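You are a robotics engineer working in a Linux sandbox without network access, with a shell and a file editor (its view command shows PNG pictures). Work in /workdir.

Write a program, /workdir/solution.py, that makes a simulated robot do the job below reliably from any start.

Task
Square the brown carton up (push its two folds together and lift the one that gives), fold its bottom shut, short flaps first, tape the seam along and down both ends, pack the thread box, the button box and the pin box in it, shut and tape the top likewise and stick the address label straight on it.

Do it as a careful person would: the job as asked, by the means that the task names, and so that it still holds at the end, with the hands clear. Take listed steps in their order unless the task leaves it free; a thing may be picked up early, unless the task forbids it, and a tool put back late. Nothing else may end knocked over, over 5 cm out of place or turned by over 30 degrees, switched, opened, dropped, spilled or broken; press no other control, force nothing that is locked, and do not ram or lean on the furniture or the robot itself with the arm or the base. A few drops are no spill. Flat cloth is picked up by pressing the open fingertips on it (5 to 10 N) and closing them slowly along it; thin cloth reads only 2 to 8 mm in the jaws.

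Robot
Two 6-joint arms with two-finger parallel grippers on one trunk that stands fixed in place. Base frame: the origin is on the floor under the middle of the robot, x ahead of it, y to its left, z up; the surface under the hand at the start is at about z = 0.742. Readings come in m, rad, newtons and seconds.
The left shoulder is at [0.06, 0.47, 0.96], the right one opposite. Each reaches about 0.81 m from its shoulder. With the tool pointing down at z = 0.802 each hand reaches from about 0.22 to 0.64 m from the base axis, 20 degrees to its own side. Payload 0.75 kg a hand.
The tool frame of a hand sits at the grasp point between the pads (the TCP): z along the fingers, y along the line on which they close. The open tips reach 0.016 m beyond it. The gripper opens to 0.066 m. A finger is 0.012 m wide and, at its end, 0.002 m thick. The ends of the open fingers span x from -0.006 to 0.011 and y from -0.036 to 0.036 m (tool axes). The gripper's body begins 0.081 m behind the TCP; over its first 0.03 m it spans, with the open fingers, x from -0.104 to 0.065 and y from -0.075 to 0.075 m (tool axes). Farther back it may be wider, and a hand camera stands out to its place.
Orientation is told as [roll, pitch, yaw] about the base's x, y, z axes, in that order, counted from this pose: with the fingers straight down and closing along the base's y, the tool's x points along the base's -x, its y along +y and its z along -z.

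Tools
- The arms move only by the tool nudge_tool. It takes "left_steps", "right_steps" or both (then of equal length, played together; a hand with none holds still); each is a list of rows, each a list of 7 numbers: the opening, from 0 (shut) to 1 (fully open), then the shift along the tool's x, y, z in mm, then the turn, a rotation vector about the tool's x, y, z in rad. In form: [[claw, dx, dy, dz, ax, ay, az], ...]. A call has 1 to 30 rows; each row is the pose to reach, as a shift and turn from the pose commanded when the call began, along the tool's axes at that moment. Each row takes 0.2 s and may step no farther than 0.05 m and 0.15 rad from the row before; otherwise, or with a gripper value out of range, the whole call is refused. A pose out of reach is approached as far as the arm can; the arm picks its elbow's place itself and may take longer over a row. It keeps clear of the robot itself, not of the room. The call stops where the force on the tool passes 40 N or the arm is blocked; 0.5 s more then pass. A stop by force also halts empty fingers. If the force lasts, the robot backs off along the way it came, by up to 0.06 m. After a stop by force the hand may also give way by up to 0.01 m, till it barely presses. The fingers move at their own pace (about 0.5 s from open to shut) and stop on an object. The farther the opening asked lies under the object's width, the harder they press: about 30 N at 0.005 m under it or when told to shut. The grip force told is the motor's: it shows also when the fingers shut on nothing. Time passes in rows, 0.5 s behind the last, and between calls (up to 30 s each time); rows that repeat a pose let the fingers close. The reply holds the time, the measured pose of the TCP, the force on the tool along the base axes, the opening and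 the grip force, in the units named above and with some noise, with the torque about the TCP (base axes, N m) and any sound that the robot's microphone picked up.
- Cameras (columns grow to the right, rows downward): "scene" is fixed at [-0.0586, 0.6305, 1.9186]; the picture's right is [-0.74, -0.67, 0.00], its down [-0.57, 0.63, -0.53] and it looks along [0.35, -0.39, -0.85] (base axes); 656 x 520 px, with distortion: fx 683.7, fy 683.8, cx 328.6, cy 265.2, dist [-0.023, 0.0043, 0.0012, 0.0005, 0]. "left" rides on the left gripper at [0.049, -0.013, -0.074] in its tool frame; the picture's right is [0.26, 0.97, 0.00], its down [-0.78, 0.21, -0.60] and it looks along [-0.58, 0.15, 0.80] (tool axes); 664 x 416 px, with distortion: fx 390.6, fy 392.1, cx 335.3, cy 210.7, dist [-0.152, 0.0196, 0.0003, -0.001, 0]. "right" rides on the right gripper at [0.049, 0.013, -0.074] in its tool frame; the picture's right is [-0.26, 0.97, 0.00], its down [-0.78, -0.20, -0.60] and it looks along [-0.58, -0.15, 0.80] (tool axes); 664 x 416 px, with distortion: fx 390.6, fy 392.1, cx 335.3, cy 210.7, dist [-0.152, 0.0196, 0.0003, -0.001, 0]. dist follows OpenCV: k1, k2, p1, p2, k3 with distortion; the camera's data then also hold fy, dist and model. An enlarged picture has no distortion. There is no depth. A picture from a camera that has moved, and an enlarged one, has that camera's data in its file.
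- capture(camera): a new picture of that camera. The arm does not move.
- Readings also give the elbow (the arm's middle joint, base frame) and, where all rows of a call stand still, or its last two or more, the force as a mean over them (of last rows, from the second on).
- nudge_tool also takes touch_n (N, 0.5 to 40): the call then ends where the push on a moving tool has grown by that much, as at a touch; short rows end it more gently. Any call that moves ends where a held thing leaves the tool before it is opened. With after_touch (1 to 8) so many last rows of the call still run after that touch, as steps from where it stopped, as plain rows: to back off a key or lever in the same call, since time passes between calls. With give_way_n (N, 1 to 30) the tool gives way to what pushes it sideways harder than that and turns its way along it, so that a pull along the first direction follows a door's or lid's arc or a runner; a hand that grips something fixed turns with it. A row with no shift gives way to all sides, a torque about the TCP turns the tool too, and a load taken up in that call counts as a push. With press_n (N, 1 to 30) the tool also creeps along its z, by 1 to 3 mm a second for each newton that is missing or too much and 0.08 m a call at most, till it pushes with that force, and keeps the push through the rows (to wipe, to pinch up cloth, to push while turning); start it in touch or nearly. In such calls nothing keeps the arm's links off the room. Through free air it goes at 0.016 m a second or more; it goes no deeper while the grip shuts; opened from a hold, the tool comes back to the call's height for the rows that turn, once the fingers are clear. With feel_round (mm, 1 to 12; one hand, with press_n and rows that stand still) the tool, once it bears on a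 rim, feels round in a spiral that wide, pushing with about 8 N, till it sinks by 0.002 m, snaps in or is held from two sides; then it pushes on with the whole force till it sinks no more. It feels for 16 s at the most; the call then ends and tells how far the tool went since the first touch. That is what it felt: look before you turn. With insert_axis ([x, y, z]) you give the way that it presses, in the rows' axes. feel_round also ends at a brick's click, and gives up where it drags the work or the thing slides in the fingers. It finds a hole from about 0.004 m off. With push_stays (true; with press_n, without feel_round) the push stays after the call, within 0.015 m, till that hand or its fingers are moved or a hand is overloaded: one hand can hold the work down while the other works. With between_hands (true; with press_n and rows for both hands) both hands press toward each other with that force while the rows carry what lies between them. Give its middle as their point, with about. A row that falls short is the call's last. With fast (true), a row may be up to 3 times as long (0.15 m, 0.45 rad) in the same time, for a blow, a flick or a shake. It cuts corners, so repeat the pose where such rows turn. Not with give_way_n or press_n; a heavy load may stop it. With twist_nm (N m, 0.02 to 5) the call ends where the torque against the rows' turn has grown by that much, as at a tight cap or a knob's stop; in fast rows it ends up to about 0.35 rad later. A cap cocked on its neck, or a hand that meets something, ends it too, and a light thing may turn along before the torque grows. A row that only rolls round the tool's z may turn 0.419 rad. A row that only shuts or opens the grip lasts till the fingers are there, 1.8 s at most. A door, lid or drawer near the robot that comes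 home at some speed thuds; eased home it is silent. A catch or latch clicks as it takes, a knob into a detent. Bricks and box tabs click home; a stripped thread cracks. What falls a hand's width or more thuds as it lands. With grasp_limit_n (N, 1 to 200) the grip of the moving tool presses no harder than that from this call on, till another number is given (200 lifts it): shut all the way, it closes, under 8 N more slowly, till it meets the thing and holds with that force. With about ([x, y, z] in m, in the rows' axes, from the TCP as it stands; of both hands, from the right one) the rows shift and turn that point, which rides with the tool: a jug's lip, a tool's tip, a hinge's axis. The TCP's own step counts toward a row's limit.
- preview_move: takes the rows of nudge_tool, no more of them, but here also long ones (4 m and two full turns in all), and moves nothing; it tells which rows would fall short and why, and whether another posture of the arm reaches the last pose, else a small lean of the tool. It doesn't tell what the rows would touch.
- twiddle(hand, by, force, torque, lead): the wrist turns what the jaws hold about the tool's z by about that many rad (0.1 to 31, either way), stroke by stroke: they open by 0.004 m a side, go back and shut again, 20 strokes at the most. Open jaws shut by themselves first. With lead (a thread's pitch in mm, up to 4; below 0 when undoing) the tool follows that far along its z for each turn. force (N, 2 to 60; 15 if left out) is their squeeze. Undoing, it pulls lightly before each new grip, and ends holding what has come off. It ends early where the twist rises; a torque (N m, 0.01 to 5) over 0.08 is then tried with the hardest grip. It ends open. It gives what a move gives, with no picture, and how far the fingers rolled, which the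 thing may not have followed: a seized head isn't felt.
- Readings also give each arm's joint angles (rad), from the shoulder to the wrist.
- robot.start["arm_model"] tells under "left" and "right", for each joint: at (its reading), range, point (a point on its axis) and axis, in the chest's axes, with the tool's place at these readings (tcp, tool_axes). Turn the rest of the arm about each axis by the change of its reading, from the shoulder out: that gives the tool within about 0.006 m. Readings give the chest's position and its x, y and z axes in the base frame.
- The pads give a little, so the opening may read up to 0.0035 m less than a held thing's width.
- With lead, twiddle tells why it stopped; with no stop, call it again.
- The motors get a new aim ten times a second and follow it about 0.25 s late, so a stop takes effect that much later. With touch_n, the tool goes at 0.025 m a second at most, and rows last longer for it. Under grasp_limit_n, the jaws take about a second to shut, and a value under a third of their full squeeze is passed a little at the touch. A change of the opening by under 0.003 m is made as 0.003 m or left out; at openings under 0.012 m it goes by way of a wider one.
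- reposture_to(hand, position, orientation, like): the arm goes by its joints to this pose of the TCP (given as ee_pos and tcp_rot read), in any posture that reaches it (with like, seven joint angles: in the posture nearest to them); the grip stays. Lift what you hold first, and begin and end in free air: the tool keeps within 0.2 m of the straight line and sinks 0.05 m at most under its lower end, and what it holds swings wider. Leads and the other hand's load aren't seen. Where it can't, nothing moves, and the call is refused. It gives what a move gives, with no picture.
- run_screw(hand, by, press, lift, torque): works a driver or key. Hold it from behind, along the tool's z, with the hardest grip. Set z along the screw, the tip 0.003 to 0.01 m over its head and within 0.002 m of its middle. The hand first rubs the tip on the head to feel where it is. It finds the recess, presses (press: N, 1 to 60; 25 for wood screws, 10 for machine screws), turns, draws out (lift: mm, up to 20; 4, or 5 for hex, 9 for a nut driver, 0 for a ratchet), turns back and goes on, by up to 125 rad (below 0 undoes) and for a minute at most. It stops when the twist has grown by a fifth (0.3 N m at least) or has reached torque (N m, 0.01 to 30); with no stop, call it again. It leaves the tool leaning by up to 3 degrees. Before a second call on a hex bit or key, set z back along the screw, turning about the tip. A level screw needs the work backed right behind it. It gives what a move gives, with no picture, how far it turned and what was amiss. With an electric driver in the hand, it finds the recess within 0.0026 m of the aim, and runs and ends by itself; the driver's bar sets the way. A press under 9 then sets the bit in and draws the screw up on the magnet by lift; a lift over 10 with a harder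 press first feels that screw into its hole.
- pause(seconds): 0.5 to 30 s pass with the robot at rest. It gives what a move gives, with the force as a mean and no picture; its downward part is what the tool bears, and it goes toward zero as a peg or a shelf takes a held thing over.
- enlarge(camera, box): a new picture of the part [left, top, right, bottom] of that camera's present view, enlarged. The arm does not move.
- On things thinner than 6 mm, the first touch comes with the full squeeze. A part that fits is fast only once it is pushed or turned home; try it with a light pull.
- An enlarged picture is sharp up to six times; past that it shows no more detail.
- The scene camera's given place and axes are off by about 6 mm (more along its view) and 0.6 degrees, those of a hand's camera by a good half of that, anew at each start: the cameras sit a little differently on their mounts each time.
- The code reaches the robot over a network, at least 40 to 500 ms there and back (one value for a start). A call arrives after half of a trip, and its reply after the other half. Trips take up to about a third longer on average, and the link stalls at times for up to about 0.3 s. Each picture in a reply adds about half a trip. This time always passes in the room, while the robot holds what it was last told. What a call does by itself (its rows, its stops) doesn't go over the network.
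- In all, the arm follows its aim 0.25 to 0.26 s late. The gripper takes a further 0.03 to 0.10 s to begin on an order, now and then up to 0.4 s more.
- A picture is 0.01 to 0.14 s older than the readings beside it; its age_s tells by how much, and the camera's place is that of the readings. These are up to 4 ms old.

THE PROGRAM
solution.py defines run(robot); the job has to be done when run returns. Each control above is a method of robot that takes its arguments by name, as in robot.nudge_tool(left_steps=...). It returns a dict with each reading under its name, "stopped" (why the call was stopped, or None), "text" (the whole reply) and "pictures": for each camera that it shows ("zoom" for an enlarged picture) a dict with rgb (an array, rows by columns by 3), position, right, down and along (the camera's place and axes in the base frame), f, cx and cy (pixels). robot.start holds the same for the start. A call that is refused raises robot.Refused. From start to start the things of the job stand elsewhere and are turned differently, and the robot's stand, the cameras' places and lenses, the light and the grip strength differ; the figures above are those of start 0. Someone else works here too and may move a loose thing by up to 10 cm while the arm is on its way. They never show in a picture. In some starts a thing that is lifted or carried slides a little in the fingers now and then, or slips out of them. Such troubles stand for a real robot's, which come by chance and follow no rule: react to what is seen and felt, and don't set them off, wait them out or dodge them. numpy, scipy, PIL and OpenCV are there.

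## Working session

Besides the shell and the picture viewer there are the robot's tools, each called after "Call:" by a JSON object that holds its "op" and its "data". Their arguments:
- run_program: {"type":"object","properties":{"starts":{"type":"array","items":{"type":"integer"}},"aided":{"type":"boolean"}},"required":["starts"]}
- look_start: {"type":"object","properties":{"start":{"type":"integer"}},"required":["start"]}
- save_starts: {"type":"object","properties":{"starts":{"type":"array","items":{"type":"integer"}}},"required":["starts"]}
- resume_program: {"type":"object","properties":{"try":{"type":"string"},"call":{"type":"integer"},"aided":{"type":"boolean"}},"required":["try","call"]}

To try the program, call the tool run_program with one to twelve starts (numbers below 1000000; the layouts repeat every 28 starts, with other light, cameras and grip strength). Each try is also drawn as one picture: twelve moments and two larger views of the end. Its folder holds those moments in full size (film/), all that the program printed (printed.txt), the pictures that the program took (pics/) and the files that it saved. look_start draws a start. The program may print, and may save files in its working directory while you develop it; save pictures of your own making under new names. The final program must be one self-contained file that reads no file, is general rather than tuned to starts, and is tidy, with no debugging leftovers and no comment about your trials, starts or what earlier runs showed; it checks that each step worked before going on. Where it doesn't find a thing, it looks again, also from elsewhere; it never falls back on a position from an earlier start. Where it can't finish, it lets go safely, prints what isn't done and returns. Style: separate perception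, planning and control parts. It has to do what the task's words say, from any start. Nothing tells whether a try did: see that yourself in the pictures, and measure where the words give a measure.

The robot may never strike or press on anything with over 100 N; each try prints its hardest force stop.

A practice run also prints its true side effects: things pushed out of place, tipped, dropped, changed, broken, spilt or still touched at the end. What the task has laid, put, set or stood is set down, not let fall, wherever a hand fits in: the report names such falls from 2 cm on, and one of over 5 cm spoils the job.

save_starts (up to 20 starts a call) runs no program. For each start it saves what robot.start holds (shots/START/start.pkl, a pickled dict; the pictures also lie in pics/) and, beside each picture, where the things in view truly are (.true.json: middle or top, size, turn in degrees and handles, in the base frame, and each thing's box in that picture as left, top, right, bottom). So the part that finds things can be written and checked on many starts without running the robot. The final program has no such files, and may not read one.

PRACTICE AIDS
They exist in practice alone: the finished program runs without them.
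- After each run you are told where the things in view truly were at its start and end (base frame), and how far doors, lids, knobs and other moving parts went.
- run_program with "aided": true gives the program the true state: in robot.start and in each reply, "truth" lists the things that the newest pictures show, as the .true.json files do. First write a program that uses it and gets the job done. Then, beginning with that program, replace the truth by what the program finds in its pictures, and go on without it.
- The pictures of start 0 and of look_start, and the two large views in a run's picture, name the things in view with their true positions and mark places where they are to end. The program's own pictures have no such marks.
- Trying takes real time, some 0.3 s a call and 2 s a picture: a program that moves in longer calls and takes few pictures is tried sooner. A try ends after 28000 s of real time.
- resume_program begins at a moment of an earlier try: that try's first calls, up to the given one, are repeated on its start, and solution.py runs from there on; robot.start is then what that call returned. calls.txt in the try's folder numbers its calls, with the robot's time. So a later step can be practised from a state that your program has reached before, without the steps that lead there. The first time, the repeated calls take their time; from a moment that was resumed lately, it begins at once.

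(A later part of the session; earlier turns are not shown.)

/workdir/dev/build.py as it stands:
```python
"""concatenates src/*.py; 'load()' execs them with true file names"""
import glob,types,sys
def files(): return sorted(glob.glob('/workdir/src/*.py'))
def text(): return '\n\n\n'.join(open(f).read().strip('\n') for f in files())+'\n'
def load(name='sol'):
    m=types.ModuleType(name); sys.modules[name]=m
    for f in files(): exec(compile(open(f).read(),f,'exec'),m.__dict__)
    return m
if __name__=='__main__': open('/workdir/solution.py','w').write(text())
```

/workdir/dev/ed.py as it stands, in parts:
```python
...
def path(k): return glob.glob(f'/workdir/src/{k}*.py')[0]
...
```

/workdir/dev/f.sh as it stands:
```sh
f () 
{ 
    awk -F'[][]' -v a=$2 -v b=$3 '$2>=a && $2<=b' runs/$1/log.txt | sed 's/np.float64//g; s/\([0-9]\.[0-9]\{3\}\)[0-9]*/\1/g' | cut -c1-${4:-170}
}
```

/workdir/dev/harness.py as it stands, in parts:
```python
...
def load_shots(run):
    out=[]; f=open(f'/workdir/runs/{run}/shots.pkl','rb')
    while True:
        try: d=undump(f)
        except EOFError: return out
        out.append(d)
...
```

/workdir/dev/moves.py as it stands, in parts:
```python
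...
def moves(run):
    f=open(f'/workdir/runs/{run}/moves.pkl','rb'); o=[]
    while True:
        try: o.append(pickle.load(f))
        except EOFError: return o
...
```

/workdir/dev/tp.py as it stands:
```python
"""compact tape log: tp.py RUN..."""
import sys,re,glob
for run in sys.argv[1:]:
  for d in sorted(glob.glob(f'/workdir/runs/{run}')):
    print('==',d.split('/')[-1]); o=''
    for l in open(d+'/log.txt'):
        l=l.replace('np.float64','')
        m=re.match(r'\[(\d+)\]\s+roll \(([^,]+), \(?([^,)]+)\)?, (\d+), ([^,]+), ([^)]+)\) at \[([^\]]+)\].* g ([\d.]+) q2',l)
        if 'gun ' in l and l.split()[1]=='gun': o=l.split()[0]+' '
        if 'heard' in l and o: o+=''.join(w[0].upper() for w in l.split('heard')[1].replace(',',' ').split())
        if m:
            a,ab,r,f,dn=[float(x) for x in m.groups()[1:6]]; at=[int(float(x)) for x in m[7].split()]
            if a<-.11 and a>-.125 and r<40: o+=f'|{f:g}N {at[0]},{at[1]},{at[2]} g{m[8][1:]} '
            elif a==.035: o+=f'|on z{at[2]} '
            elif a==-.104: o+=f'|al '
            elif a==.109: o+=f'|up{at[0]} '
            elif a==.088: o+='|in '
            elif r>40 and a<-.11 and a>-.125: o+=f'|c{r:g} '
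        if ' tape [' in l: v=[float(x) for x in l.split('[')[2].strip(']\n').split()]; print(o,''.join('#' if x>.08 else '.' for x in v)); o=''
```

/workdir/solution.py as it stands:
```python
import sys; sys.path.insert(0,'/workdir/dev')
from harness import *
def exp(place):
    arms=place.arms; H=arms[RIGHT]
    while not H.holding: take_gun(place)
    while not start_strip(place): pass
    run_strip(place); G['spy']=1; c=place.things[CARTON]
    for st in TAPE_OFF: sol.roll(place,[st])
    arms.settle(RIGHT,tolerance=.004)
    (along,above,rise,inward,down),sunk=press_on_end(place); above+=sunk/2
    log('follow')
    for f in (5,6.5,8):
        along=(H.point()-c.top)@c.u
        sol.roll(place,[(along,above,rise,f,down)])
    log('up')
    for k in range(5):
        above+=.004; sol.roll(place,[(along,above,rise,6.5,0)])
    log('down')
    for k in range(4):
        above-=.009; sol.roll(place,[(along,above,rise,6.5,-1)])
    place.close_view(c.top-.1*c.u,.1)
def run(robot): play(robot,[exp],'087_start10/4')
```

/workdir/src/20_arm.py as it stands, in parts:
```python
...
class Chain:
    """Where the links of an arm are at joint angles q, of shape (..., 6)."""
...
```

```bash
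cd /workdir; . dev/f.sh; f 087_start8 236 262 140 | grep -v "prised\|true"; f 087_start8 352 376 140 | grep -v "prised\|true";  f 087_start8 572 700 200 | grep -v "prised\|roll" | tail -32; tail -12 runs/087_start8/log.txt | cut -c1-150; cat dev/hp.py
```

```text
[238] recognise tape gun [ 0.718 -0.289  0.769] 43 [0.85]
[245] !! stopped in row 4 (right hand): the force on the tool passed its limit at 40 N (the readings are from after the stop); the commanded
[246] !! stopped in row 4 (right hand): the force on the tool passed its limit at 40 N (the readings are from after the stop); the commanded
[246] Trying again, as stopped in row 4 (right hand): the force on the tool passed its limit at 40 N (the readings are from after the stop);
[251] !! stopped in row 2 (right hand): the force on the tool passed its limit at 40 N (the readings are from after the stop); the commanded
[252] !! stopped in row 3 (right hand): the force on the tool passed its limit at 40 N (the readings are from after the stop); the commanded
[255] !! stopped in row 8 (right hand): the force on the tool passed its limit at 40 N (the readings are from after the stop); the commanded
[255] Trying again, as stopped in row 8 (right hand): the force on the tool passed its limit at 40 N (the readings are from after the stop);
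[260] !! stopped in row 2 (right hand): the force on the tool passed its limit at 40 N (the readings are from after the stop); the commanded
[261] !! stopped in row 3 (right hand): the force on the tool passed its limit at 40 N (the readings are from after the stop); the commanded
[354] recognise tape gun [ 0.718 -0.294  0.769] 43 [0.85]
[370] track [ 0.474 -0.085  0.861] -33 [90. 50. 99. 54. 87.] 0.9
[374] bear [-0.001 -0.000  0.003]
[376] gun 0.52 [-13.   0.  62.] [  0. -19.   0.]
[572] track [ 0.49  -0.089  0.792] -28 [91. 51. 83. 52. 85.] 0.89
[572]    true (array([ 0.491, -0.087,  0.792]), -28.0) Kbf=90 Ktf=51 fbf=90 ftf=52 ltf=87 lw=90 rbf=90 rtf=87 rw=90 ([0.525, -0.024, 0.792], -28.0, 90)
[572] CKPT 9 t=1109 real=977 cpu=46
[575] recognise tape gun [ 0.722 -0.298  0.769] 43 [0.82]
[589] track [ 0.491 -0.09   0.792] -28 [90. 51. 85. 52. 88.] 0.87
[589]    true (array([ 0.491, -0.087,  0.792]), -28.0) Ktf=51 fbf=90 ftf=52 ltf=87 lw=90 rtf=87 rw=90 ([0.525, -0.024, 0.792], -28.0, 90)
[593] bear [-0.002 -0.002  0.003]
[595] gun 0.61 [2. 0. 5.] [ 0. -0. -0.]
[598] heard rip, rip
[602] heard rip, rip
[607] bear [-0.      0.001  0.000]
[608] heard rip, rip
[609] heard rip, rip, rip
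[612] heard rip
[614] heard rip
[615] heard snap
[630] recognise tape gun [ 0.731 -0.305  0.769] 43 [0.8]
[638] track [ 0.397 -0.246  0.792] 1 [88. 89. 90. 89. 88.] 0.12
[638]    true (array([0.247, 0.629, 0.798]), 0.0) Ktf=90 ftf=90 ltf=90 lw=90 rtf=90 rw=90 ([0.211, 0.686, 0.773], 0.0, 70)
[643] track [ 0.439 -0.362  0.792] 0 [88. 89. 90. 89. 90.] 0.05
[643]    true (array([0.247, 0.629, 0.798]), 0.0)  ([0.211, 0.685, 0.773], 0.0, 70)
[644] spot [ 0.758 -0.359  0.792] -108 1.0 0.28
[649] track [ 0.452 -0.406  0.792] 0 [90. 89. 90. 89. 90.] 0.29
[649]    true (array([0.247, 0.629, 0.798]), 0.0)  
[650] spot [ 0.775 -0.359  0.792] -99 1.0 0.22
[656] track [ 0.397 -0.274  0.792] 1 [88. 89. 90. 89. 88.] 0.11
[656]    true (array([0.247, 0.629, 0.798]), 0.0)  
[657] spot [ 0.397 -0.619  0.792] -3 1.0 0.74
[657] Trying again, as the carton does not look as it should.
[665] recognise tape gun [ 0.73  -0.305  0.769] 43 [0.73]
[666] spot [ 0.403 -0.618  0.792] 0 1.0 0.49
[666] n look
    q, eyes, used = camera_postures(hand, targets.mean(0), directions, distance * factors,
                    ~~~~~~~~~~~~~~~^^^^^^^^^^^^^^^^^^^^^^^^^^^^^^^^^^^^^^^^^^^^^^^^^^^^^^^
                                    obstacles, random)
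                                    ^^^^^^^^^^^^^^^^^^
  File "/workdir/src/50_planning.py", line 139, in camera_postures
    usable = usable[obstacles.gap(*Chain(hand.side, q[usable]).balls(1.0, hand.cargo)) > 0.03]
                    ~~~~~~~~~~~~~^^^^^^^^^^^^^^^^^^^^^^^^^^^^^^^^^^^^^^^^^^^^^^^^^^^^^
  File "/workdir/src/50_planning.py", line 36, in gap
    beyond = np.abs(local.reshape(*centres.shape[:-1], -1, 3)) - self.halves
                    ~~~~~~~~~~~~~^^^^^^^^^^^^^^^^^^^^^^^^^^^^
ValueError: cannot reshape array of size 0 into shape (0,33,newaxis,3)

"""hp.py RUN side n0 n1: fingertip positions before/after each move, in the carton's frame of ckpt"""
import sys; sys.path.insert(0,'/workdir/dev')
from harness import *
run,side,a,b=sys.argv[1],sys.argv[2],int(sys.argv[3]),int(sys.argv[4])
c=[d for d in load_shots(run) if d['n']<=a][-1]['things'][CARTON]
f=open(f'/workdir/runs/{run}/moves.pkl','rb')
while True:
    try: d=pickle.load(f)
    except EOFError: break
    if a<=d['n']<=b and d['side']==side:
        o=''
        for q in (d['before'],d['read']):
            k=Chain(side,q+d['off']); o+=f" {(c.R.T@(k.p+TIP*k.R[:,2]-c.top)*1000).round()} z{(c.R.T@k.R[:,2]).round(2)}"
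        print(d['n'],o,d['push'])
```

View /workdir/runs/087_start8/film.png

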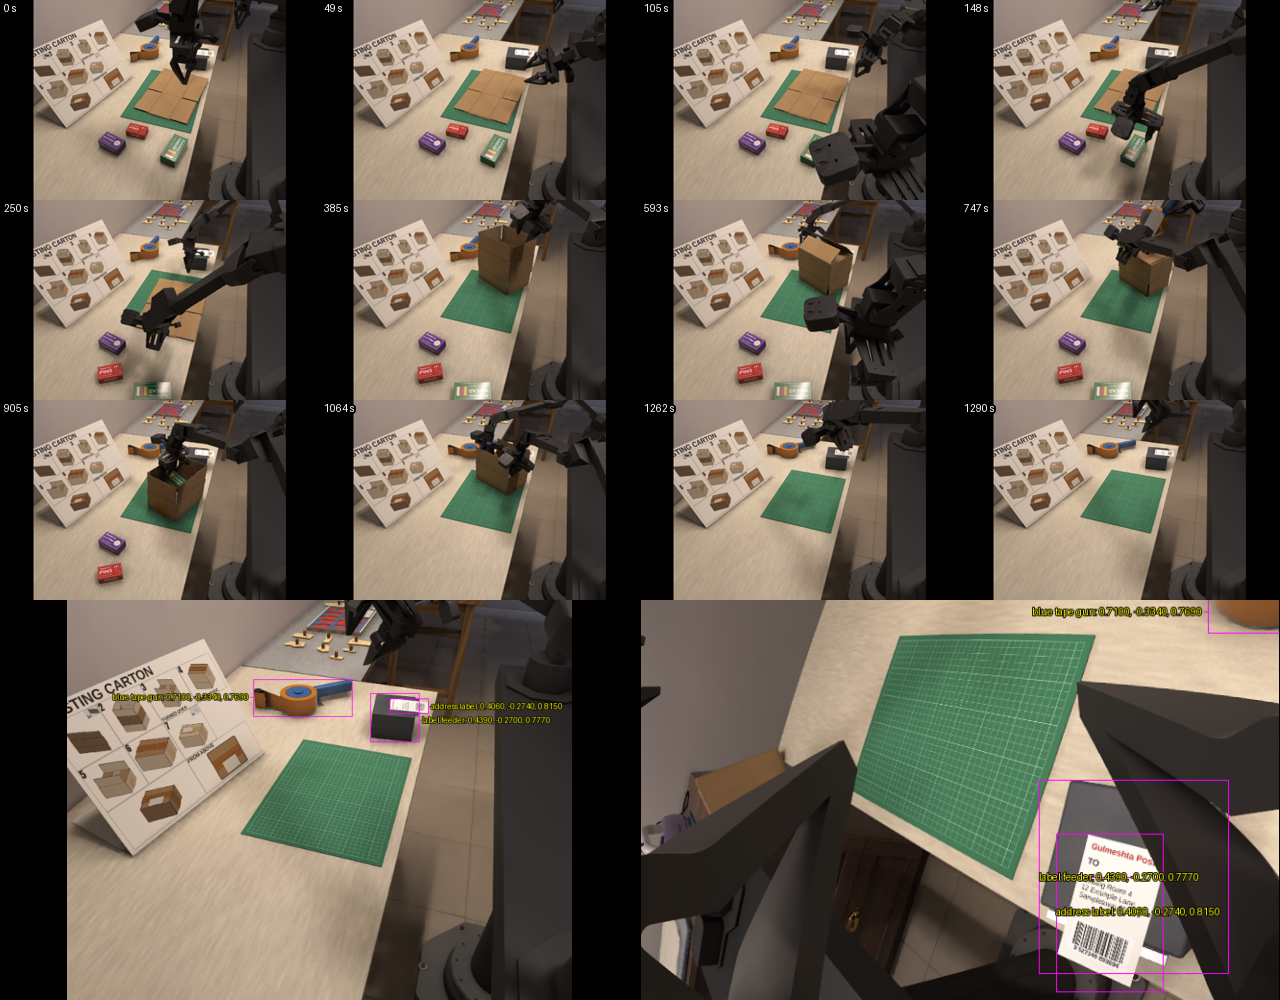

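```bash
cd /workdir; python3 dev/hp.py 087_start8 left 603 622 | cut -c1-150; cat > dev/sidehold.py <<'EOF'
"""tip depth at the end of every side hold: sidehold.py RUNGLOB"""
import sys,glob; sys.path.insert(0,'/workdir/dev')
from harness import *
for run in sorted(sum((glob.glob(f'/workdir/runs/{a}') for a in sys.argv[1:]),[])):
    run=run.split('/')[-1]; S=load_shots(run); f=open(f'/workdir/runs/{run}/moves.pkl','rb'); M=[]
    while True:
        try: d=pickle.load(f)
        except EOFError: break
        if d['side']==LEFT: M.append(d)
    o=''
    for a,b in zip(M,M[1:]):
        if a['push'][2]<-15:
            c=[d for d in S if d['n']<=a['n']][-1]['things'][CARTON]
            t=[(lambda k:(c.R.T@(k.p+TIP*k.R[:,2]-c.top)*1000,k))(Chain(LEFT,q+a['off'])) for q in (a['read'],b['before'],b['read'])]
            if t[0][0][1]>30: o+=f" [{a['n']}] t{np.degrees(np.arccos(-t[0][1].R[2,2])):.0f} "+'>'.join(','.join(f'{x:.0f}' for x in p) for p,_ in t)
    print(run,o)
EOF
python3 dev/sidehold.py '087_*' '080_*'
```

```text
603  [-43.  -2.   6.] z[ 0.71 -0.   -0.71] [-46.  -0.   8.] z[ 0.71 -0.   -0.7 ] [0. 0. 0.]
604  [-46.  -0.   8.] z[ 0.71 -0.   -0.7 ] [-48.   2.  64.] z[ 0.71  0.   -0.71] [0. 0. 0.]
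605  [-48.   2.  64.] z[ 0.71  0.   -0.71] [-0. 54. 54.] z[ 0.35 -0.66 -0.66] [0. 0. 0.]
606  [-0. 54. 54.] z[ 0.35 -0.66 -0.66] [ 0. 54. 53.] z[ 0.36 -0.66 -0.66] [0. 0. 0.]
607  [ 0. 54. 53.] z[ 0.36 -0.66 -0.66] [-1. 55.  3.] z[ 0.36 -0.66 -0.66] [  0.   0. -16.]
617  [-1. 56.  2.] z[ 0.36 -0.66 -0.66] [-2. 58.  3.] z[ 0.36 -0.66 -0.66] [0. 0. 0.]
618  [-2. 58.  3.] z[ 0.36 -0.66 -0.66] [-6. 58. 59.] z[ 0.35 -0.66 -0.67] [0. 0. 0.]
619  [-6. 58. 59.] z[ 0.35 -0.66 -0.67] [-172.  369.  149.] z[ 0.39 -0.24 -0.89] [0. 0. 0.]
620  [-172.  369.  149.] z[ 0.39 -0.24 -0.89] [-469.  454.  135.] z[ 0.13  0.09 -0.99] [0. 0. 0.]
080_start1  [243] t40 0,54,2>1,54,2>0,53,63 [304] t40 0,55,2>0,56,1>-0,55,60 [366] t40 -1,56,2>-0,57,2>0,58,64 [576] t40 -1,55,2>-1,55,3>-1,54,64
080_start13  [305] t40 -1,55,-0>-1,54,-1>-2,52,60
080_start15  [240] t45 -2,57,3>-2,57,3>3,56,66 [474] t44 -2,56,3>-2,56,3>2,55,67
080_start16 
080_start21  [281] t50 -1,53,4>-1,53,4>-2,53,62
080_start24  [313] t46 -1,55,2>-1,55,2>-1,55,65 [530] t43 -2,54,3>-2,55,2>-1,53,63 [594] t44 -1,55,3>-1,55,2>-0,54,67
080_start7 
080_start8  [265] t49 1,56,3>0,56,2>0,55,60
087_start10  [247] t40 -2,57,1>-2,57,1>-2,60,4 [317] t39 -1,55,1>-1,54,1>1,59,8 [388] t40 -2,54,0>-2,54,1>-1,60,3 [460] t40 -2,55,0>-2,54,1>0,59,5 [675] t40 -1,56,1>-1,56,1>0,61,4 [747] t40 -1,55,1>-0,55,2>0,58,5 [820] t40 -3,55,0>-2,56,1>-1,60,1
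087_start11  [236] t40 0,54,1>-0,54,1>0,59,6 [447] t40 0,56,2>0,56,1>1,59,3
087_start12  [230] t40 -1,57,3>-1,57,2>-1,60,6 [446] t40 -0,54,2>-0,54,2>1,59,5
087_start14  [274] t40 0,56,2>0,55,2>2,60,7 [488] t40 -1,55,3>-1,55,3>-0,58,4
087_start2  [255] t42 1,57,2>1,58,3>0,60,6
087_start3  [257] t40 -1,56,-1>-1,56,-0>-1,59,4 [478] t40 -1,56,0>-2,56,-0>-1,59,4
087_start4 
087_start5  [309] t40 0,57,2>0,57,1>0,60,6 [528] t40 -1,54,2>-1,55,2>0,58,5 [595] t40 -2,57,2>-2,56,1>-1,60,5 [663] t40 2,57,2>2,56,3>3,59,9
087_start6  [262] t40 -1,55,1>-0,55,2>-1,59,6 [474] t40 -3,55,2>-3,55,2>-3,49,8 [543] t40 -1,56,2>-0,56,3>1,60,5 [611] t40 0,58,2>-0,58,2>2,61,7 [679] t40 -1,56,2>-0,56,2>-2,59,4
087_start7  [296] t43 -2,53,2>-2,53,2>-1,60,5
087_start8  [390] t50 0,53,3>-0,53,2>-1,58,6 [607] t48 -1,55,3>-1,56,2>-2,58,3
087_start9  [252] t40 1,56,-1>0,56,-1>-1,59,3 [462] t40 -0,55,-0>-1,55,0>-0,60,3 [532] t40 2,58,0>1,57,0>2,58,8
```

```bash
cd /workdir; for r in 081 082 083 084 085; do echo == $r; cut -c1-170 runs/${r}_start8/log.txt | tail -9; done; ls runs/084_start8/pics | head; cat dev/mz.py
```

```text
== 081
[274] [ 0.5057 -0.016   0.9225] 0.0
[275]    true  Kbf=90 Ktf=1 fbf=90 lbf=90 lw=90 ([0.433, -0.129, 0.861], -34.0, 90)
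[276]  |l [506 -16 923] e[ 109  -63 -174] r[-23 -14   3] F[ 0  0 15] g0 |r [ 314   51 1132] e[-87 225  47] r[ -70 -100   82] F[  1   3 -10] g22
[278]    true  Kbf=90 Ktf=1 fbf=90 lbf=90 lw=90 ([0.433, -0.128, 0.861], -34.0, 90)
[279]  |l [503 -11 924] e[ 106  -58 -173] r[-21 -13   3] F[-14  11   0] g0 |r [ 314   51 1133] e[-87 225  48] r[ -70 -100   82] F[  0   5 -10] g22
[281]    true  Kbf=90 Ktf=1 fbf=90 lbf=90 lw=90 ([0.433, -0.128, 0.861], -34.0, 90)
[282]  |l [503 -12 955] e[ 106  -59 -142] r[-20 -13   2] F[-7  5 -4] g0 |r [ 314   51 1134] e[-87 225  49] r[ -70 -100   82] F[ 2  5 -8] g22
[284]    true  Kbf=90 Ktf=1 fbf=90 lbf=90 lw=90 ([0.433, -0.128, 0.861], -34.0, 90)
[285]  |l [506  16 981] e[ 109  -31 -116] r[-20 -12   2] F[ 13 -11   0] g0 |r [ 314   50 1135] e[-87 225  50] r[ -70 -100   82] F[ 2  5 -8] g22
== 082
[276] 34 [array([0.514, 0.003, 0.988]), array([0.521, 0.022, 0.993]), array([0.527, 0.041, 0.998]), array([0.532, 0.06 , 1.002]), array([0.536, 0.08 , 1.007]), array([0.5
[278]    true  Kbf=90 fbf=90 lbf=90 lw=90 ([0.478, -0.046, 0.878], -31.0, 68)
[278]  |l [530  46 984] e[  3   5 -13] r[1 1 0] F[ 18 -11  -2] g0
[280]    true  Kbf=90 fbf=90 lbf=90 lw=90 ([0.499, 0.018, 0.886], -27.0, 65)
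[280]  |l [543 106 999] e[  3   6 -12] r[1 1 0] F[18 -9 -1] g0
[282]    true  Kbf=90 fbf=90 lbf=90 lw=90 ([0.509, 0.082, 0.891], -22.0, 61)
[282]  |l [ 546  165 1011] e[  3   4 -11] r[0 1 0] F[16 -7  0] g0
[284]    true  Kbf=90 fbf=90 lbf=90 lw=90 ([0.508, 0.148, 0.892], -18.0, 57)
[284]  |l [ 540  224 1018] e[  3   4 -12] r[1 1 0] F[15 -5 -1] g0
== 083
[276] first back (True, [0.525, 0.013, 0.898])
[279]     unstick back (True, [0.525, 0.014, 0.898])
[282]     unstick slide (True, [0.524, 0.013, 0.898])
[285]     unstick open (True, [0.517, 0.007, 0.887])
[288]     unstick slide (True, [0.524, 0.012, 0.898])
[291]     unstick open (True, [0.517, 0.006, 0.885])
== 084
[339] 180 0.5 12 [-0.9 54.2  3.2] [-1.  3.  9.] (False, [0.518, -0.014, 0.861])
[347] 180 0.5 16 [-1.2 53.4  3.1] [-3.  2. 12.] (False, [0.518, -0.014, 0.861])
[355] 180 0.5 20 [-1.1 57.3  2.9] [-3.  3. 16.] (False, [0.518, -0.014, 0.861])
[363] 180 0.5 25 [-0.3 53.6  2.9] [ 9. -7. 28.] (False, [0.519, -0.015, 0.861])
[369] -90 0 8 [-0.8 56.5  1.2] [-4.  3.  7.] (False, [0.519, -0.016, 0.861])
[377] -90 0 12 [-0.5 56.   0.9] [ 6. -3. 12.] (False, [0.519, -0.016, 0.861])
[385] -90 0 16 [-1.4 55.9  1.1] [-2.  2. 13.] (False, [0.52, -0.017, 0.861])
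[393] -90 0 20 [-2.  55.4  1. ] [ 2. -2. 19.] (False, [0.52, -0.017, 0.861])
[401] -90 0 25 [-1.2 57.7  1. ] [-9.  7. 21.] (False, [0.521, -0.017, 0.861])
== 085
[275] 0.003 [ 0.3 60.8  2.6]
[277] 0.006 [ 0.3 71.6  3.4]
[279] 0.009 [ 0.  77.8  3.5]
[281] 0.011 [-3.8 68.4  3.9]
[283] 0.012 [-5.7 63.6  4.3]
[286] (False, [0.516, -0.009, 0.861])
323_zoom.json
323_zoom.png
334_zoom.json
334_zoom.png
343_zoom.json
343_zoom.png
351_zoom.json
351_zoom.png
360_zoom.json
360_zoom.png
"""mz.py RUN n0 n1: aim and true tcp per call"""
import sys; sys.path.insert(0,'/workdir/dev')
from harness import *
f=open(f'/workdir/runs/{sys.argv[1]}/moves.pkl','rb')
while True:
    try: d=pickle.load(f)
    except EOFError: break
    if int(sys.argv[2])<=d['n']<=int(sys.argv[3]):
        a=Chain(d['side'],d['aim']).p; r=Chain(d['side'],d['read']+d['off']).p
        print(d['n'],d['side'][0],'aim',(a*1000).round(1),'err',((r-a)*1000).round(1),'push',d['push'].round(),'rub',d['rub'].round(1),'bias',(d['bias']*1000).round())
```

```bash
cd /workdir
sed -n 150,432p src/30_vision.py
```

```text
                    rows += [(index, a + (b - a) * (k + 0.5) / count, unit(b - a), side, other)
                             for k in range(count)]
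        self.owner, self.points, self.tangents, self.face_a, self.face_b = map(
            np.array, zip(*rows))


class Thing:
    """A shape at a place, with the angles of its joints."""

    def __init__(self, shape, p, R, joints=()):
        self.shape, self.p, self.R, self.joints = shape, p, R, np.array(joints, float)
        if shape.links:
            axes, places = shape.links(self.joints)
        else:
            axes, places = np.tile(LEVEL, (len(shape.solids), 1, 1)), np.zeros((1, 3))
        self.axes = R @ axes
        self.places = np.broadcast_to(p + places @ R.T, (len(axes), 3))

    def at(self, p=None, R=None, joints=None):
        return type(self)(self.shape, self.p if p is None else p, self.R if R is None else R,
                          self.joints if joints is None else joints)

    def changed(self, change):
        """Shifted by change[:3], turned by change[3:6] and with change[6:] added to the joints."""
        return self.at(self.p + change[:3], rot(np.radians(change[3:6])) @ self.R,
                       self.joints + change[6:])

    def carried(self, before, after):
        """Where it gets to when a frame that holds it goes from one pose to another."""
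        R = after[1] @ before[1].T
        return self.at(after[0] + R @ (self.p - before[0]), R @ self.R)

    def point(self, local):
        return self.p + self.R @ local

    def edge_points(self, indices):
        owner = self.shape.owner[indices]
        return self.places[owner] + turned(self.axes[owner], self.shape.points[indices])

    def corners(self, index):
        solid = self.shape.solids[index]
        local = np.vstack([np.c_[solid.polygon, np.full(len(solid.polygon), z)]
                           for z in (solid.low, solid.high)])
        return self.places[index] + local @ self.axes[index].T

    def blocks(self):
        blocks = []
        for solid, axes, place in zip(self.shape.solids, self.axes, self.places):
            low, high = np.r_[solid.polygon.min(0), solid.low], np.r_[solid.polygon.max(0),
                                                                      solid.high]
            blocks.append(Block(place + axes @ (low + high) / 2, (high - low) / 2, axes))
        return blocks

    def hit(self, origin, directions):
        """How far each ray goes until it meets the thing, and which solid it meets."""
        normals = self.shape.normals @ np.swapaxes(self.axes, 1, 2)
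        gaps = self.shape.offsets - dot(normals, (origin - self.places)[:, None])
        rates = (normals.reshape(-1, 3) @ directions.T).reshape(*gaps.shape, -1)
        times = gaps[..., None] / np.where(rates == 0, 1e-12, rates)
        enter = np.where(rates < 0, times, 0).max(1)
        leave = np.where(rates >= 0, times, np.inf).min(1)
        lengths = np.where(enter < leave, enter, np.inf)
        return lengths.min(0), lengths.argmin(0)


class Outline:
    """The edge points of a thing that a view should show, with their outward normals in it.

    A point is free where another colour lies behind it; elsewhere only shading marks it.
    """

    def __init__(self, thing, view, others=()):
        shape, axes = thing.shape, thing.axes[thing.shape.owner]
        points = thing.edge_points(slice(None))
        rays = unit(points - view.position)
        a, b = turned(axes, shape.face_a), turned(axes, shape.face_b)
        index = np.flatnonzero((dot(a, rays) * dot(b, rays) < 0) & view.shows(
            view.project(points)) & (view.depth(points) > 0.03))
        points, rays, axes = points[index], rays[index], axes[index]
        across = np.cross(turned(axes, shape.tangents[index]), rays)
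        outward = unit(across) * np.sign(dot(across, (a + b)[index]))[:, None]
        distance, colours = norm(points - view.position), shape.colours[shape.owner[index]]
        probes = np.vstack([rays, unit(points + 0.003 * outward - view.position)])
        seen = (points[:, 2] > TABLE_Z - 0.004) & (norm(across) > 0.3)
        nearest, free, flush = np.full(len(index), np.inf), np.ones_like(seen), ~seen
        for body in (thing, *others):
            (ahead, beside), (_, solid) = (np.split(v, 2) for v in body.hit(view.position, probes))
            seen &= (ahead > distance - 0.002) & (beside > distance - 0.02)
            closer = beside < nearest
            nearest = np.minimum(nearest, beside)
            free = np.where(closer, body.shape.colours[solid] != colours, free)
            level = np.abs(dot(body.axes[solid][:, :, 2], axes[:, :, 2])) > 0.85
            flush = np.where(closer, level & (beside < distance + 0.009), flush)
        keep = seen & (free | ~flush)
        self.view, self.index, self.free = view, index[keep], free[keep]
        self.points, self.colours = points[keep], colours[keep]
        self.pixels = view.project(self.points)
        along = view.project(self.points + 0.001 * np.cross(outward, rays)[keep]) - self.pixels
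        step = view.project(self.points + 0.001 * outward[keep]) - self.pixels
        normals = unit(along[:, ::-1] * vec(1, -1))
        self.normals = normals * np.sign(dot(normals, step))[:, None]
        self.scale = 1000 * np.abs(dot(self.normals, step))

    def _profile(self, offsets):
        """Pixels along the normals, and how surely each has its edge point's own colour."""
        pixels = self.pixels[:, None] + offsets[..., None] * self.normals[:, None]
        own = np.zeros(pixels.shape[:2], np.float32)
        for colour in set(self.colours):
            rows = self.colours == colour
            own[rows] = self.view.read(self.view.colour(colour), pixels[rows])
        return pixels, own

    def evidence(self, width):
        """For each point that is not hidden: whether an edge lies within width, from -1 to 1."""
        pixels, own = self._profile(np.maximum(width * self.scale, 2.0)[:, None] * vec(-1, 1))
        light = self.view.read(self.view.light, pixels)
        shading = own[:, 0] * ramp(np.abs(light[:, 0] - light[:, 1]), 0.03, 0.15)
        value = np.where(self.free, np.maximum(own[:, 0] - own[:, 1], 0.5 * shading
                                               - (own[:, 1] > own[:, 0] + 0.5)), shading)
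        return value[self.view.clear(pixels).all(1)]

    def matches(self, reach):
        """The likeliest edge within reach of each point: its pixel and its weight."""
        limits = np.maximum(reach * self.scale, 2.0)
        span = int(min(limits.max(initial=2), 90)) + 4
        steps = np.arange(-span, span + 1.0)
        pixels, own = self._profile(steps[None])
        rgb = self.view.read(self.view.rgb, pixels)
        clear = self.view.clear(pixels)
        change = norm(rgb[:, 2:] - rgb[:, :-2])
        strength = change[:, 2:-2] / (norm(rgb[:, 3:-3]) + 60)
        inside, outside = own[:, :-6], own[:, 6:]
        likely = np.where(self.free[:, None], np.maximum(inside - outside, 0.15 * inside), inside)
        peak = (change[:, 2:-2] >= change[:, 1:-3]) & (change[:, 2:-2] > change[:, 3:-1])
        offsets = steps[3:-3] / limits[:, None]
        merit = likely * ramp(strength, 0.015, 0.12) * (
            peak & clear[:, :-6] & clear[:, 6:] & (np.abs(offsets) <= 1))
        best = (merit * np.sqrt(strength) * np.exp(-offsets ** 2)).argmax(1)
        rows = np.arange(len(best))
        before, here, after = (change[rows, best + k] for k in (1, 2, 3))
        shift = np.clip((after - before) / np.maximum(4 * here - 2 * before - 2 * after, 1e-6),
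                        -0.5, 0.5)
        found = self.pixels + (steps[3:-3][best] + shift)[:, None] * self.normals
        return found, merit[rows, best]


def evidence(thing, views, width, others=()):
    return np.concatenate([Outline(thing, view, others).evidence(width) for view in views])


def score(thing, views, width, others=()):
    return (evidence(thing, views, width, others) - 0.3).sum()


def agreement(thing, views, others=(), least=15):
    """The share of the thing's outline that the views bear out."""
    values = evidence(thing, views, 0.003, others)
    return values.sum() / max(len(values), least)


def robust_step(misses, slopes, weights, x, rounds=8):
    """The change of x that best cancels the misses, outliers aside, and keeps x near zero."""
    step = np.zeros(len(x))
    for _ in range(rounds):
        trusted = slopes.T * (weights / (1 + (misses + slopes @ step) ** 2))
        step = np.linalg.solve(trusted @ slopes + np.eye(len(x)), -trusted @ misses - x)
    return step


def refine(thing, views, spread, others=(), reaches=(0.012, 0.008, 0.005, 0.003, 0.002)):
    """Moves a thing until its outline lies on the edges in the views.

    spread tells for each entry of a change how far the thing may be off, where 0 holds it; or
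    it lists whole changes by which the thing may be off.
    """
    steps = np.diag(spread)[np.flatnonzero(spread)] if np.ndim(spread) == 1 else np.array(spread)
    x = np.zeros(len(steps))
    for reach in reaches:
        now = thing.changed(x @ steps)
        outlines = [Outline(now, view, others) for view in views]
        found, weights = zip(*(outline.matches(reach) for outline in outlines))

        def misses(body):
            return np.concatenate([
                dot(o.view.project(body.edge_points(o.index)) - pixels, o.normals) / o.scale
                for o, pixels in zip(outlines, found)]) / (reach / 3)

        start = misses(now)
        slopes = np.array([misses(thing.changed((x + 0.01 * e) @ steps)) - start
                           for e in np.eye(len(x))]).T / 0.01
        x = x + robust_step(start, slopes, 0.5 * np.concatenate(weights), x)
    return thing.changed(x @ steps)


def sweep(thing, views, entry, amounts, width, others=()):
    """The thing changed in one entry by the best of the amounts, if that is clearly better."""
    change = np.eye(6 + len(thing.joints))[entry]
    trials = [thing.changed(amount * change) for amount in amounts]
    return max([thing] + trials,
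               key=lambda trial: score(trial, views, width, others) + 4 * (trial is thing))


def fill(image, corners, value):
    cv2.fillConvexPoly(image, cv2.convexHull(np.round(corners).astype(np.int32)), value)


def covered(view, pixels, colour, things):
    """Whether things that are known account for this colour at the pixels."""
    mask = np.zeros(view.light.shape, np.uint8)
    for thing in things:
        for index in np.flatnonzero(thing.shape.colours == colour):
            corners = thing.corners(index)
            if view.depth(corners).min() > 0.02:
                fill(mask, view.project(np.linspace(corners, np.roll(corners, 1, 0), 8)
                                        .reshape(-1, 3)), 1)
    return view.read(cv2.dilate(mask, np.ones((5, 5), np.uint8)), pixels) > 0


def sightings(thing, views, region, turns, others=(), count=5, cell=0.004):
    """Where in a region of the table the thing may lie, turned by any of turns, best first.

    Each of its colours is mapped as from above and matched with bands along its borders.
    """
    margin, (x0, x1, y0, y1) = 0.24, region
    xs, ys = np.arange(x0 - margin, x1 + margin, cell), np.arange(y0 - margin, y1 + margin, cell)
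    half = int(margin / cell)
    tops = [block.centre[2] + np.abs(block.axes[2]) @ block.half for block in thing.blocks()]
    maps = {}
    for colour in set(thing.shape.colours) - {""}:
        height = np.mean(np.array(tops)[thing.shape.colours == colour])
        grid = np.stack(np.meshgrid(xs, ys, [height], indexing="ij"), -1)[:, :, 0]
        total, seen = 0.0, 0.5
        for view in views:
            pixels = view.project(grid)
            clear = view.clear(pixels) & ~covered(view, pixels, colour, others)
            total = total + clear * (view.read(view.colour(colour), pixels) - 0.3)
            seen = seen + clear
        maps[colour] = (total / seen).astype(np.float32)
    found = []
    for angle in turns:
        trial = thing.at(R=turn(Z, angle) @ thing.R)
        plan = np.full((2 * half + 1,) * 2, 255, np.uint8)
        for index in np.argsort(tops):
            if thing.shape.colours[index] in maps:
                corners = (trial.corners(index) - trial.p)[:, 1::-1] / cell + half
                fill(plan, corners, list(maps).index(thing.shape.colours[index]))
        votes = 0.0
        for number, colour_map in enumerate(maps.values()):
            mask, band = (plan == number).astype(np.uint8), np.ones((9, 9), np.uint8)
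            pattern = 2.0 * mask - cv2.erode(mask, band) - cv2.dilate(mask, band)
            votes = votes + cv2.matchTemplate(colour_map, pattern.astype(np.float32), cv2.TM_CCORR)
        for _ in range(2):
            i, j = np.unravel_index(votes.argmax(), votes.shape)
            found.append((votes[i, j], angle, trial.at(p=vec(xs[i + half], ys[j + half],
                                                             thing.p[2]))))
            votes[max(i - 10, 0):i + 11, max(j - 10, 0):j + 11] = -np.inf
    best = []
    for _, angle, trial in sorted(found, key=lambda entry: -entry[0]):
        if all(norm(trial.p - other.p) > 0.025 or abs(wrap(angle - other_angle)) > 25
               for other_angle, other in best):
            best.append((angle, trial))
    return [trial for _, trial in best[:count]]


def silhouette_matches(thing, middle, view, colour, turns, reach, count=3):
    """The thing, turned about middle and slid by up to reach, where its silhouette fits best."""
    colours = (view.colour(colour) - 0.4) * (1 - view.hidden)
    slopes = np.array([view.project(middle + 0.01 * axis) - view.project(middle) for axis in (X, Y)]).T / 0.01
    span = int(reach * norm(slopes).max())
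    padded = cv2.copyMakeBorder(colours, *[span] * 4, cv2.BORDER_CONSTANT, value=0)
    found = []
    for angle in turns:
        trial = thing.carried((middle, LEVEL), (middle, turn(Z, angle)))
        mask = np.zeros(colours.shape, np.uint8)
        for index in range(len(trial.axes)):
            fill(mask, view.project(trial.corners(index)), 1)
        band = np.ones((2 * int(0.012 * norm(slopes).max()) + 1,) * 2, np.uint8)
        pattern = 2.0 * mask - cv2.erode(mask, band) - cv2.dilate(mask, band)
        votes = cv2.matchTemplate(padded, pattern.astype(np.float32), cv2.TM_CCORR)
        row, column = np.unravel_index(votes.argmax(), votes.shape)
        shift = np.linalg.solve(slopes, vec(column, row) - span)
        found.append((votes[row, column], trial.at(trial.p + np.r_[shift, 0])))
    return [trial for _, trial in sorted(found, key=lambda entry: -entry[0])[:count]]
```

```bash
cd /workdir; sed -n 1,108p src/35_shapes.py; sed -n 125,265p src/35_shapes.py; . dev/f.sh; f 087_start4 60 400 150 | grep -v "lay out\|prise" | head -60
```

```text
# ======================================================================================
# Perception: the things of the job
# ======================================================================================

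TABLE_Z, MAT_Z = 0.74, 0.742
MAT_HALF, MAT_TINT = vec(0.145, 0.19), vec(-0.385, 0.37)
MAT_SHAPE = Shape([slab(*np.outer(MAT_HALF, (-1, 1)), (-0.0005, 0), "green")], 0.006)
POSTER_SHAPE = Shape([slab((0, 0.305), (-0.215, 0.215), (-0.003, 0), "white")], 0.01)

LENGTH, WIDTH, HEIGHT, FLAP, CARD = 0.2, 0.14, 0.096, 0.0712, 0.0034
SHORT_FLAP_DROP = 0.004
FRONT, FAR_END, BACK, NEAR_END = range(4)
UPPER, LOWER = 1, 5
SHORT_FLAPS, LONG_FLAPS = (UPPER + FAR_END, UPPER + NEAR_END), (UPPER + FRONT, UPPER + BACK)


def carton_links(joints):
    """Frames of the walls, upper and lower flaps: x along the wall, z out of the carton."""
    side = WIDTH * blend(X, Y, joints[0])
    corners = np.array([ZERO, LENGTH * X, LENGTH * X + side, side]) - LENGTH / 2 * X
    along = unit(np.roll(corners, -1, 0) - corners)
    out = np.cross(along, Z)
    walls = np.stack([along, np.tile(Z, (4, 1)), out], -1)
    middles = (corners + np.roll(corners, -1, 0)) / 2 + CARD / 2 * out
    hinges = (HEIGHT / 2 - SHORT_FLAP_DROP * vec(0, 1, 0, 1))[:, None] * Z
    upper = walls @ about(0, -np.radians(joints[UPPER:UPPER + 4]))
    lower = walls @ about(2, np.pi) @ about(0, -np.radians(joints[LOWER:LOWER + 4]))
    return np.vstack([walls, upper, lower]), np.vstack([middles, middles + hinges,
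                                                        middles - hinges])


def carton_shape():
    card = (-CARD / 2, CARD / 2)
    long_wall = slab((-LENGTH / 2, LENGTH / 2), (-HEIGHT / 2, HEIGHT / 2), card, "card")
    low = HEIGHT / 2 - SHORT_FLAP_DROP
    short_wall = slab((-WIDTH / 2, WIDTH / 2), (-low, low), card, "card")
    long_flap = slab((-LENGTH / 2, LENGTH / 2), (0, FLAP), card, "card")
    short_flap = slab((0.004 - WIDTH / 2, WIDTH / 2 - 0.004), (0, FLAP), card, "card")
    return Shape([long_wall, short_wall] * 2 + [long_flap, short_flap] * 4, 0.01, carton_links)


CARTON_SHAPE = carton_shape()


class Carton(Thing):
    """The carton. Its frame lies on the inside of the front wall: u along it, v into the carton
    and w toward the upper flaps. Its joints are the angle between the walls, then how far each
    upper and each lower flap is folded in."""

    @property
    def u(self):
        return self.R[:, 0]

    @property
    def v(self):
        return self.R[:, 1]

    @property
    def corner_angle(self):
        return self.joints[0]

    @property
    def is_rigid(self):
        """Whether it stands on its taped bottom."""
        return bool(self.joints[LOWER] > 45)

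    @property
    def centre(self):
        return self.p + WIDTH / 2 * blend(self.u, self.v, self.corner_angle)

    @property
    def top(self):
        return self.centre + HEIGHT / 2 * self.R[:, 2]

    def with_joints(self, first, *angles):
        joints = self.joints.copy()
        joints[first:first + len(angles)] = angles
        return self.at(joints=joints)


def apart(a, b):
    """How far two places of the carton are from each other, at its ends."""
    return norm(a.centre - b.centre) + LENGTH / 2 * norm(a.u - b.u)


def lying_carton(x, y, yaw, corner_angle=2.0):
    R = turn(Z, yaw) @ turn(X, 90)
    return Carton(CARTON_SHAPE, vec(x, y, MAT_Z + CARD), R, [corner_angle] + [0] * 8)


def standing_carton(centre, yaw, upper=(0, 0, 0, 0), lower_shut=False):
    R = turn(Z, yaw)
    height = MAT_Z + HEIGHT / 2 + (CARD / 2 if lower_shut else FLAP)
    p = vec(centre[0], centre[1], height) - WIDTH / 2 * R[:, 1]
    return Carton(CARTON_SHAPE, p, R, [90, *upper] + [90 * lower_shut] * 4)


def box_shape(length, width, height, colour):
    return Shape([slab((-length / 2, length / 2), (-width / 2, width / 2),
                       (-height / 2, height / 2), colour)], 0.005)


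BOX_SIZES = {"thread box": vec(0.105, 0.052, 0.034), "button box": vec(0.082, 0.048, 0.032),
             "pin box": vec(0.072, 0.044, 0.026)}
BOX_SHAPES = {name: box_shape(*size, colour)
              for (name, size), colour in zip(BOX_SIZES.items(), ("green", "purple", "red"))}

# The gun's frame: origin in the middle of the roll, x toward the roller, z along the roll's axis.
# The label's frame: x from the end that is free on the feeder to the other end.
LABEL_LENGTH, LABEL_WIDTH, LABEL_Z = 0.1, 0.062, TABLE_Z + 0.0755
LABEL_SOLID = slab((-LABEL_LENGTH / 2, LABEL_LENGTH / 2), (-LABEL_WIDTH / 2, LABEL_WIDTH / 2),
                   (-0.0003, 0), "white")
FEEDER_SOLID = slab((-0.016, 0.091), (-0.059, 0.059), (TABLE_Z - LABEL_Z, -0.0005), "dark")
LABEL_SHAPE = Shape([LABEL_SOLID], 0.004)
FEEDER_SHAPE = Shape([FEEDER_SOLID, LABEL_SOLID], 0.005)
BARE_FEEDER_SHAPE = Shape([FEEDER_SOLID], 0.005)


class Kind(NamedTuple):
    """A thing that lies loose on the table, and how well its outline must agree with pictures."""
    model: Thing
    radius: float
    period: int
    least: float


CARTON, GUN, FEEDER, LABEL = "carton", "tape gun", "label feeder", "label"
KINDS = {CARTON: Kind(lying_carton(0, 0, 0), 0.22, 360, 0.55),
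         GUN: Kind(Thing(GUN_SHAPE, GUN_Z * Z, LEVEL), 0.17, 360, 0.42),
         FEEDER: Kind(Thing(FEEDER_SHAPE, LABEL_Z * Z, LEVEL), 0.11, 360, 0.42),
         **{name: Kind(Thing(BOX_SHAPES[name], (TABLE_Z + size[2] / 2) * Z, LEVEL), 0.07, 180, 0.55)
            for name, size in BOX_SIZES.items()}}


def on_table(thing):
    return np.r_[0.02, 0.02, 0, 0, 0, 10, np.zeros(len(thing.joints))]


def in_hand(hand_pose, slides, swings):
    """How far a held thing may have slid along and swung about each of the tool's axes."""
    p, R = hand_pose

    def spread(thing):
        return ([np.r_[slide * axis, ZERO] for slide, axis in zip(slides, R.T)]
                + [swing * np.r_[np.radians(np.cross(axis, thing.p - p)), axis]
                   for swing, axis in zip(swings, R.T)])
    return spread


def best_fit(trials, views, others=(), spread=on_table):
    """Refines each trial; gives the best and its agreement with the views."""
    fits = [refine(trial, views, spread(trial), others) for trial in trials]
    best = max(fits, key=lambda fit: score(fit, views, 0.002, others))
    return best, agreement(best, views, others)


def find(kind, views, region, others=()):
    """A thing's best place in a region of the table, and its agreement with the views."""
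    trials = sightings(kind.model, views, region, np.arange(0, kind.period, 10), others)
    return best_fit(trials, views, others)


def box_extent(name, box):
    """Length, width and height of a box as it lies."""
    length, width, height = BOX_SIZES[name]
    return vec(length, width, height) if abs(box.R[2, 2]) > 0.7 else vec(length, height, width)


def on_its_side(name):
    model = KINDS[name].model.at((TABLE_Z + BOX_SIZES[name][1] / 2) * Z, turn(X, 90))
    return KINDS[name]._replace(model=model)


def share_in_carton(carton, name, views):
    """How much of a box's top the views show inside the open carton, at the most."""
    size, colour = BOX_SIZES[name], BOX_SHAPES[name].colours[0]
    along, across = np.meshgrid(np.arange(-0.095, 0.096, 0.005), np.arange(-0.065, 0.066, 0.005))
    points = carton.centre + np.stack([along, across, np.full_like(along, -0.012)], -1) @ carton.R.T
    return max(view.read(view.colour(colour), view.project(points)).sum()
               for view in views) * 0.005 ** 2 / (size[0] * size[1])


def tape_marks(carton, views):
    """By how much the middle is warmer in colour than the sides: up the near end, along the seam
    and down the far end. NaN where no view shows it."""
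    end = LENGTH / 2 + CARD
    stations = ([(-end, z, -X) for z in (-0.024, -0.012)]
                + [(x, CARD / 2, Z) for x in np.linspace(-0.085, 0.085, 6)]
                + [(end, z, X) for z in (-0.012, -0.024)])
    marks = np.full(len(stations), np.nan)
    for view, (index, (x, z, out)) in itertools.product(views, enumerate(stations)):
        points = carton.top + np.array([(x, y, z) for y in (-0.05, -0.04, -0.009, 0.009, 0.04, 0.05)]) @ carton.R.T
        pixels = view.project(points[None])
        if unit(view.position - points[2]) @ carton.R @ out > 0.25 and view.clear(pixels).all():
            warmth = view.read(view.warmth, pixels)[0]
            marks[index] = np.fmax(marks[index], warmth[2:4].min() - np.median(warmth[[0, 1, 4, 5]]))
    return marks


def slit_darkness(carton, views):
    """How much darker the views are where the slits between the flat carton's flaps should be."""
    across = WIDTH - LENGTH / 2 - 0.002 + np.linspace(-0.012, 0.012, 13)
    points = np.array([[carton.point(vec(s, 0.006, sign * w)) for s in across]
                       for sign in (-1, 1) for w in np.linspace(0.06, 0.11, 6)])
    total = 0.0
    for view in views:
        pixels = view.project(points)
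        light = view.read(view.light, pixels)[view.clear(pixels).all(1)]
        total += np.clip(light[:, [0, -1]].min(1) - light[:, 3:-3].min(1), 0, 0.4).sum()
    return total


def right_way_round(carton, views):
    """The flat carton looks the same when turned by half a turn, save for its slits."""
    other = carton.at(carton.p + WIDTH * carton.u, turn(Z, 180) @ carton.R)
    return max((carton, other), key=lambda trial: slit_darkness(trial, views))


def fit_carton(carton, views, others, loose=()):
    """Fits the carton's place, and its joints; those named in loose may be at any angle."""
    spread = np.r_[0.01, 0.01, 0, 0, 0, 5, 4, [5] * 4, [0] * 4]
    carton = refine(carton, views, spread, others, (0.02, 0.012, 0.008))
    for joint in loose:
        angles = np.arange(5, 130, 8) if joint == 0 else np.arange(-46, 91, 8)
        carton = sweep(carton, views, 6 + joint, angles - carton.joints[joint], 0.004, others)
    return refine(carton, views, spread, others, (0.008, 0.005, 0.003, 0.002))


def track_carton(guesses, views, others, loose=()):
    """The carton as the views show it, and its agreement; the first view is the scene's."""
    fits = [fit_carton(guesses[0], views, others, loose)]
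    if agreement(fits[0], views, others) < 0.5:
        fits += [fit_carton(trial, views, others, loose) for guess in guesses
                 for trial in silhouette_matches(guess, guess.centre, views[0], "card", range(-50, 51, 10), 0.13)]
    best = max(fits, key=lambda fit: score(fit, views, 0.003, others))
    return best, agreement(best, views, others)


def search_carton(guesses, view, others):
    """The carton wherever one view shows it, standing or lying like one of the guesses."""
    best = fit_carton(guesses[0], [view], others)
    if agreement(best, [view], others) < 0.45:
        fits = [fit_carton(near, [view], others) for guess in guesses
                for far in silhouette_matches(guess, guess.centre, view, "card", range(-90, 90, 12), 0.3)
                for near in silhouette_matches(far, far.centre, view, "card", range(-24, 25, 8), 0.06, 1)]
        best = max([best] + fits, key=lambda fit: score(fit, [view], 0.003, others))
    return best, agreement(best, [view], others, 60)


[63] recognise carton [0.479 0.039 0.745] -83 [0.85]
[63] recognise tape gun [ 0.646 -0.318  0.769] 94 [0.35]
[63] recognise label feeder [ 0.394 -0.325  0.816] 3 [0.51]
[63] recognise thread box [0.5   0.397 0.757] 77 [0.52]
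[63] recognise button box [0.491 0.238 0.756] 96 [0.73]
[63] recognise pin box [0.622 0.307 0.753] 126 [0.76]
[63] recognise tape gun [ 0.646 -0.318  0.769] 94 [0.35]
[66] recognise tape gun [ 0.646 -0.317  0.769] 93 [0.35]
[69] recognise tape gun [ 0.64  -0.317  0.769] 96 [0.46]
[69] recognise thread box [0.5   0.397 0.757] 77 [0.52]
[72] recognise thread box [0.504 0.394 0.757] 73 [0.43]
[75] recognise thread box [0.488 0.399 0.757] 72 [0.65]
[75] CKPT 1 t=168 real=142 cpu=12
[78] recognise thread box [0.505 0.396 0.757] 71 [0.36, 0.49]
[81] recognise thread box [0.489 0.399 0.757] 70 [0.52, 0.45]
[84] recognise thread box [0.488 0.399 0.757] 72 [0.66]
[97] recognise thread box [0.516 0.485 0.757] 11 [0.43, 0.57]
[100] recognise button box [0.491 0.237 0.756] 96 [0.56]
[112] recognise button box [0.533 0.208 0.756] 90 [0.14, 0.7]
[115] recognise button box [0.533 0.208 0.756] 89 [0.53, 0.36]
[118] recognise button box [0.533 0.208 0.756] 89 [0.43, 0.42]
[121] recognise button box [0.519 0.236 0.756] 93 [0.36, 0.7]
[124] recognise button box [0.533 0.207 0.756] 89 [0.51, 0.65]
[127] recognise button box [0.533 0.208 0.756] 89 [0.52, 0.33]
[130] recognise button box [0.533 0.208 0.756] 89 [0.43, 0.4]
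[133] recognise button box [0.525 0.234 0.756] 104 [0.36, 0.43]
[149] recognise button box [0.533 0.233 0.756] 91 [0.53, 0.71]
[152] recognise button box [0.533 0.233 0.756] 91 [0.68]
[161] Trying again, as the button box could not be picked up.
[172] track [ 0.475 -0.03   0.748] -83 [ 2. -0.  0.  0. -1.] 0.71
[172]    true (array([ 0.475, -0.033,  0.748]), -82.0) lw=2 rw=2 ([0.466, 0.036, 0.744], -82.0, 0)
[175] recognise button box [0.56  0.205 0.756] 87 [0.19, 0.65]
[178] recognise button box [0.56  0.205 0.756] 87 [0.51, 0.35]
[181] recognise button box [0.56  0.205 0.756] 87 [0.42, 0.4]
[184] recognise button box [0.546 0.234 0.756] 90 [0.34, 0.64]
[187] recognise button box [0.56  0.205 0.756] 87 [0.51, 0.64]
[190] recognise button box [0.56  0.205 0.756] 87 [0.52, 0.32]
[193] recognise button box [0.56  0.205 0.756] 87 [0.4, 0.39]
[196] recognise button box [0.546 0.234 0.756] 90 [0.34, 0.63]
[199] recognise button box [0.56  0.205 0.756] 87 [0.51, 0.62]
[202] recognise button box [0.56  0.205 0.756] 87 [0.51, 0.35]
[205] recognise button box [0.56  0.205 0.756] 87 [0.4, 0.4]
[208] recognise button box [0.546 0.234 0.756] 90 [0.34, 0.63]
[208] Trying again, as the button box could not be picked up.
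[219] track [ 0.475 -0.031  0.748] -83 [ 2.  1.  0.  4. -2.] 0.71
[219]    true (array([ 0.475, -0.033,  0.748]), -82.0) lw=2 rw=2 ([0.466, 0.036, 0.744], -82.0, 0)
[223] recognise button box [0.56  0.205 0.756] 87 [0.5, 0.63]
[226] recognise button box [0.56  0.205 0.756] 87 [0.52, 0.32]
[229] recognise button box [0.56  0.205 0.756] 87 [0.4, 0.4]
[232] recognise button box [0.546 0.234 0.756] 90 [0.34, 0.63]
[235] recognise button box [0.56  0.205 0.756] 87 [0.51, 0.62]
[238] recognise button box [0.56  0.205 0.756] 87 [0.51, 0.33]
[241] recognise button box [0.56  0.205 0.756] 87 [0.41, 0.39]
[244] recognise button box [0.546 0.234 0.756] 90 [0.35, 0.63]
[247] recognise button box [0.56  0.205 0.756] 87 [0.52, 0.62]
[250] recognise button box [0.56  0.205 0.756] 87 [0.52, 0.36]
[253] recognise button box [0.56  0.205 0.756] 87 [0.4, 0.39]
[256] recognise button box [0.546 0.234 0.756] 90 [0.34, 0.63]
[256] Trying again, as the button box could not be picked up.
[267] track [ 0.474 -0.03   0.748] -83 [ 2. -1.  0.  1. -1.] 0.7
```

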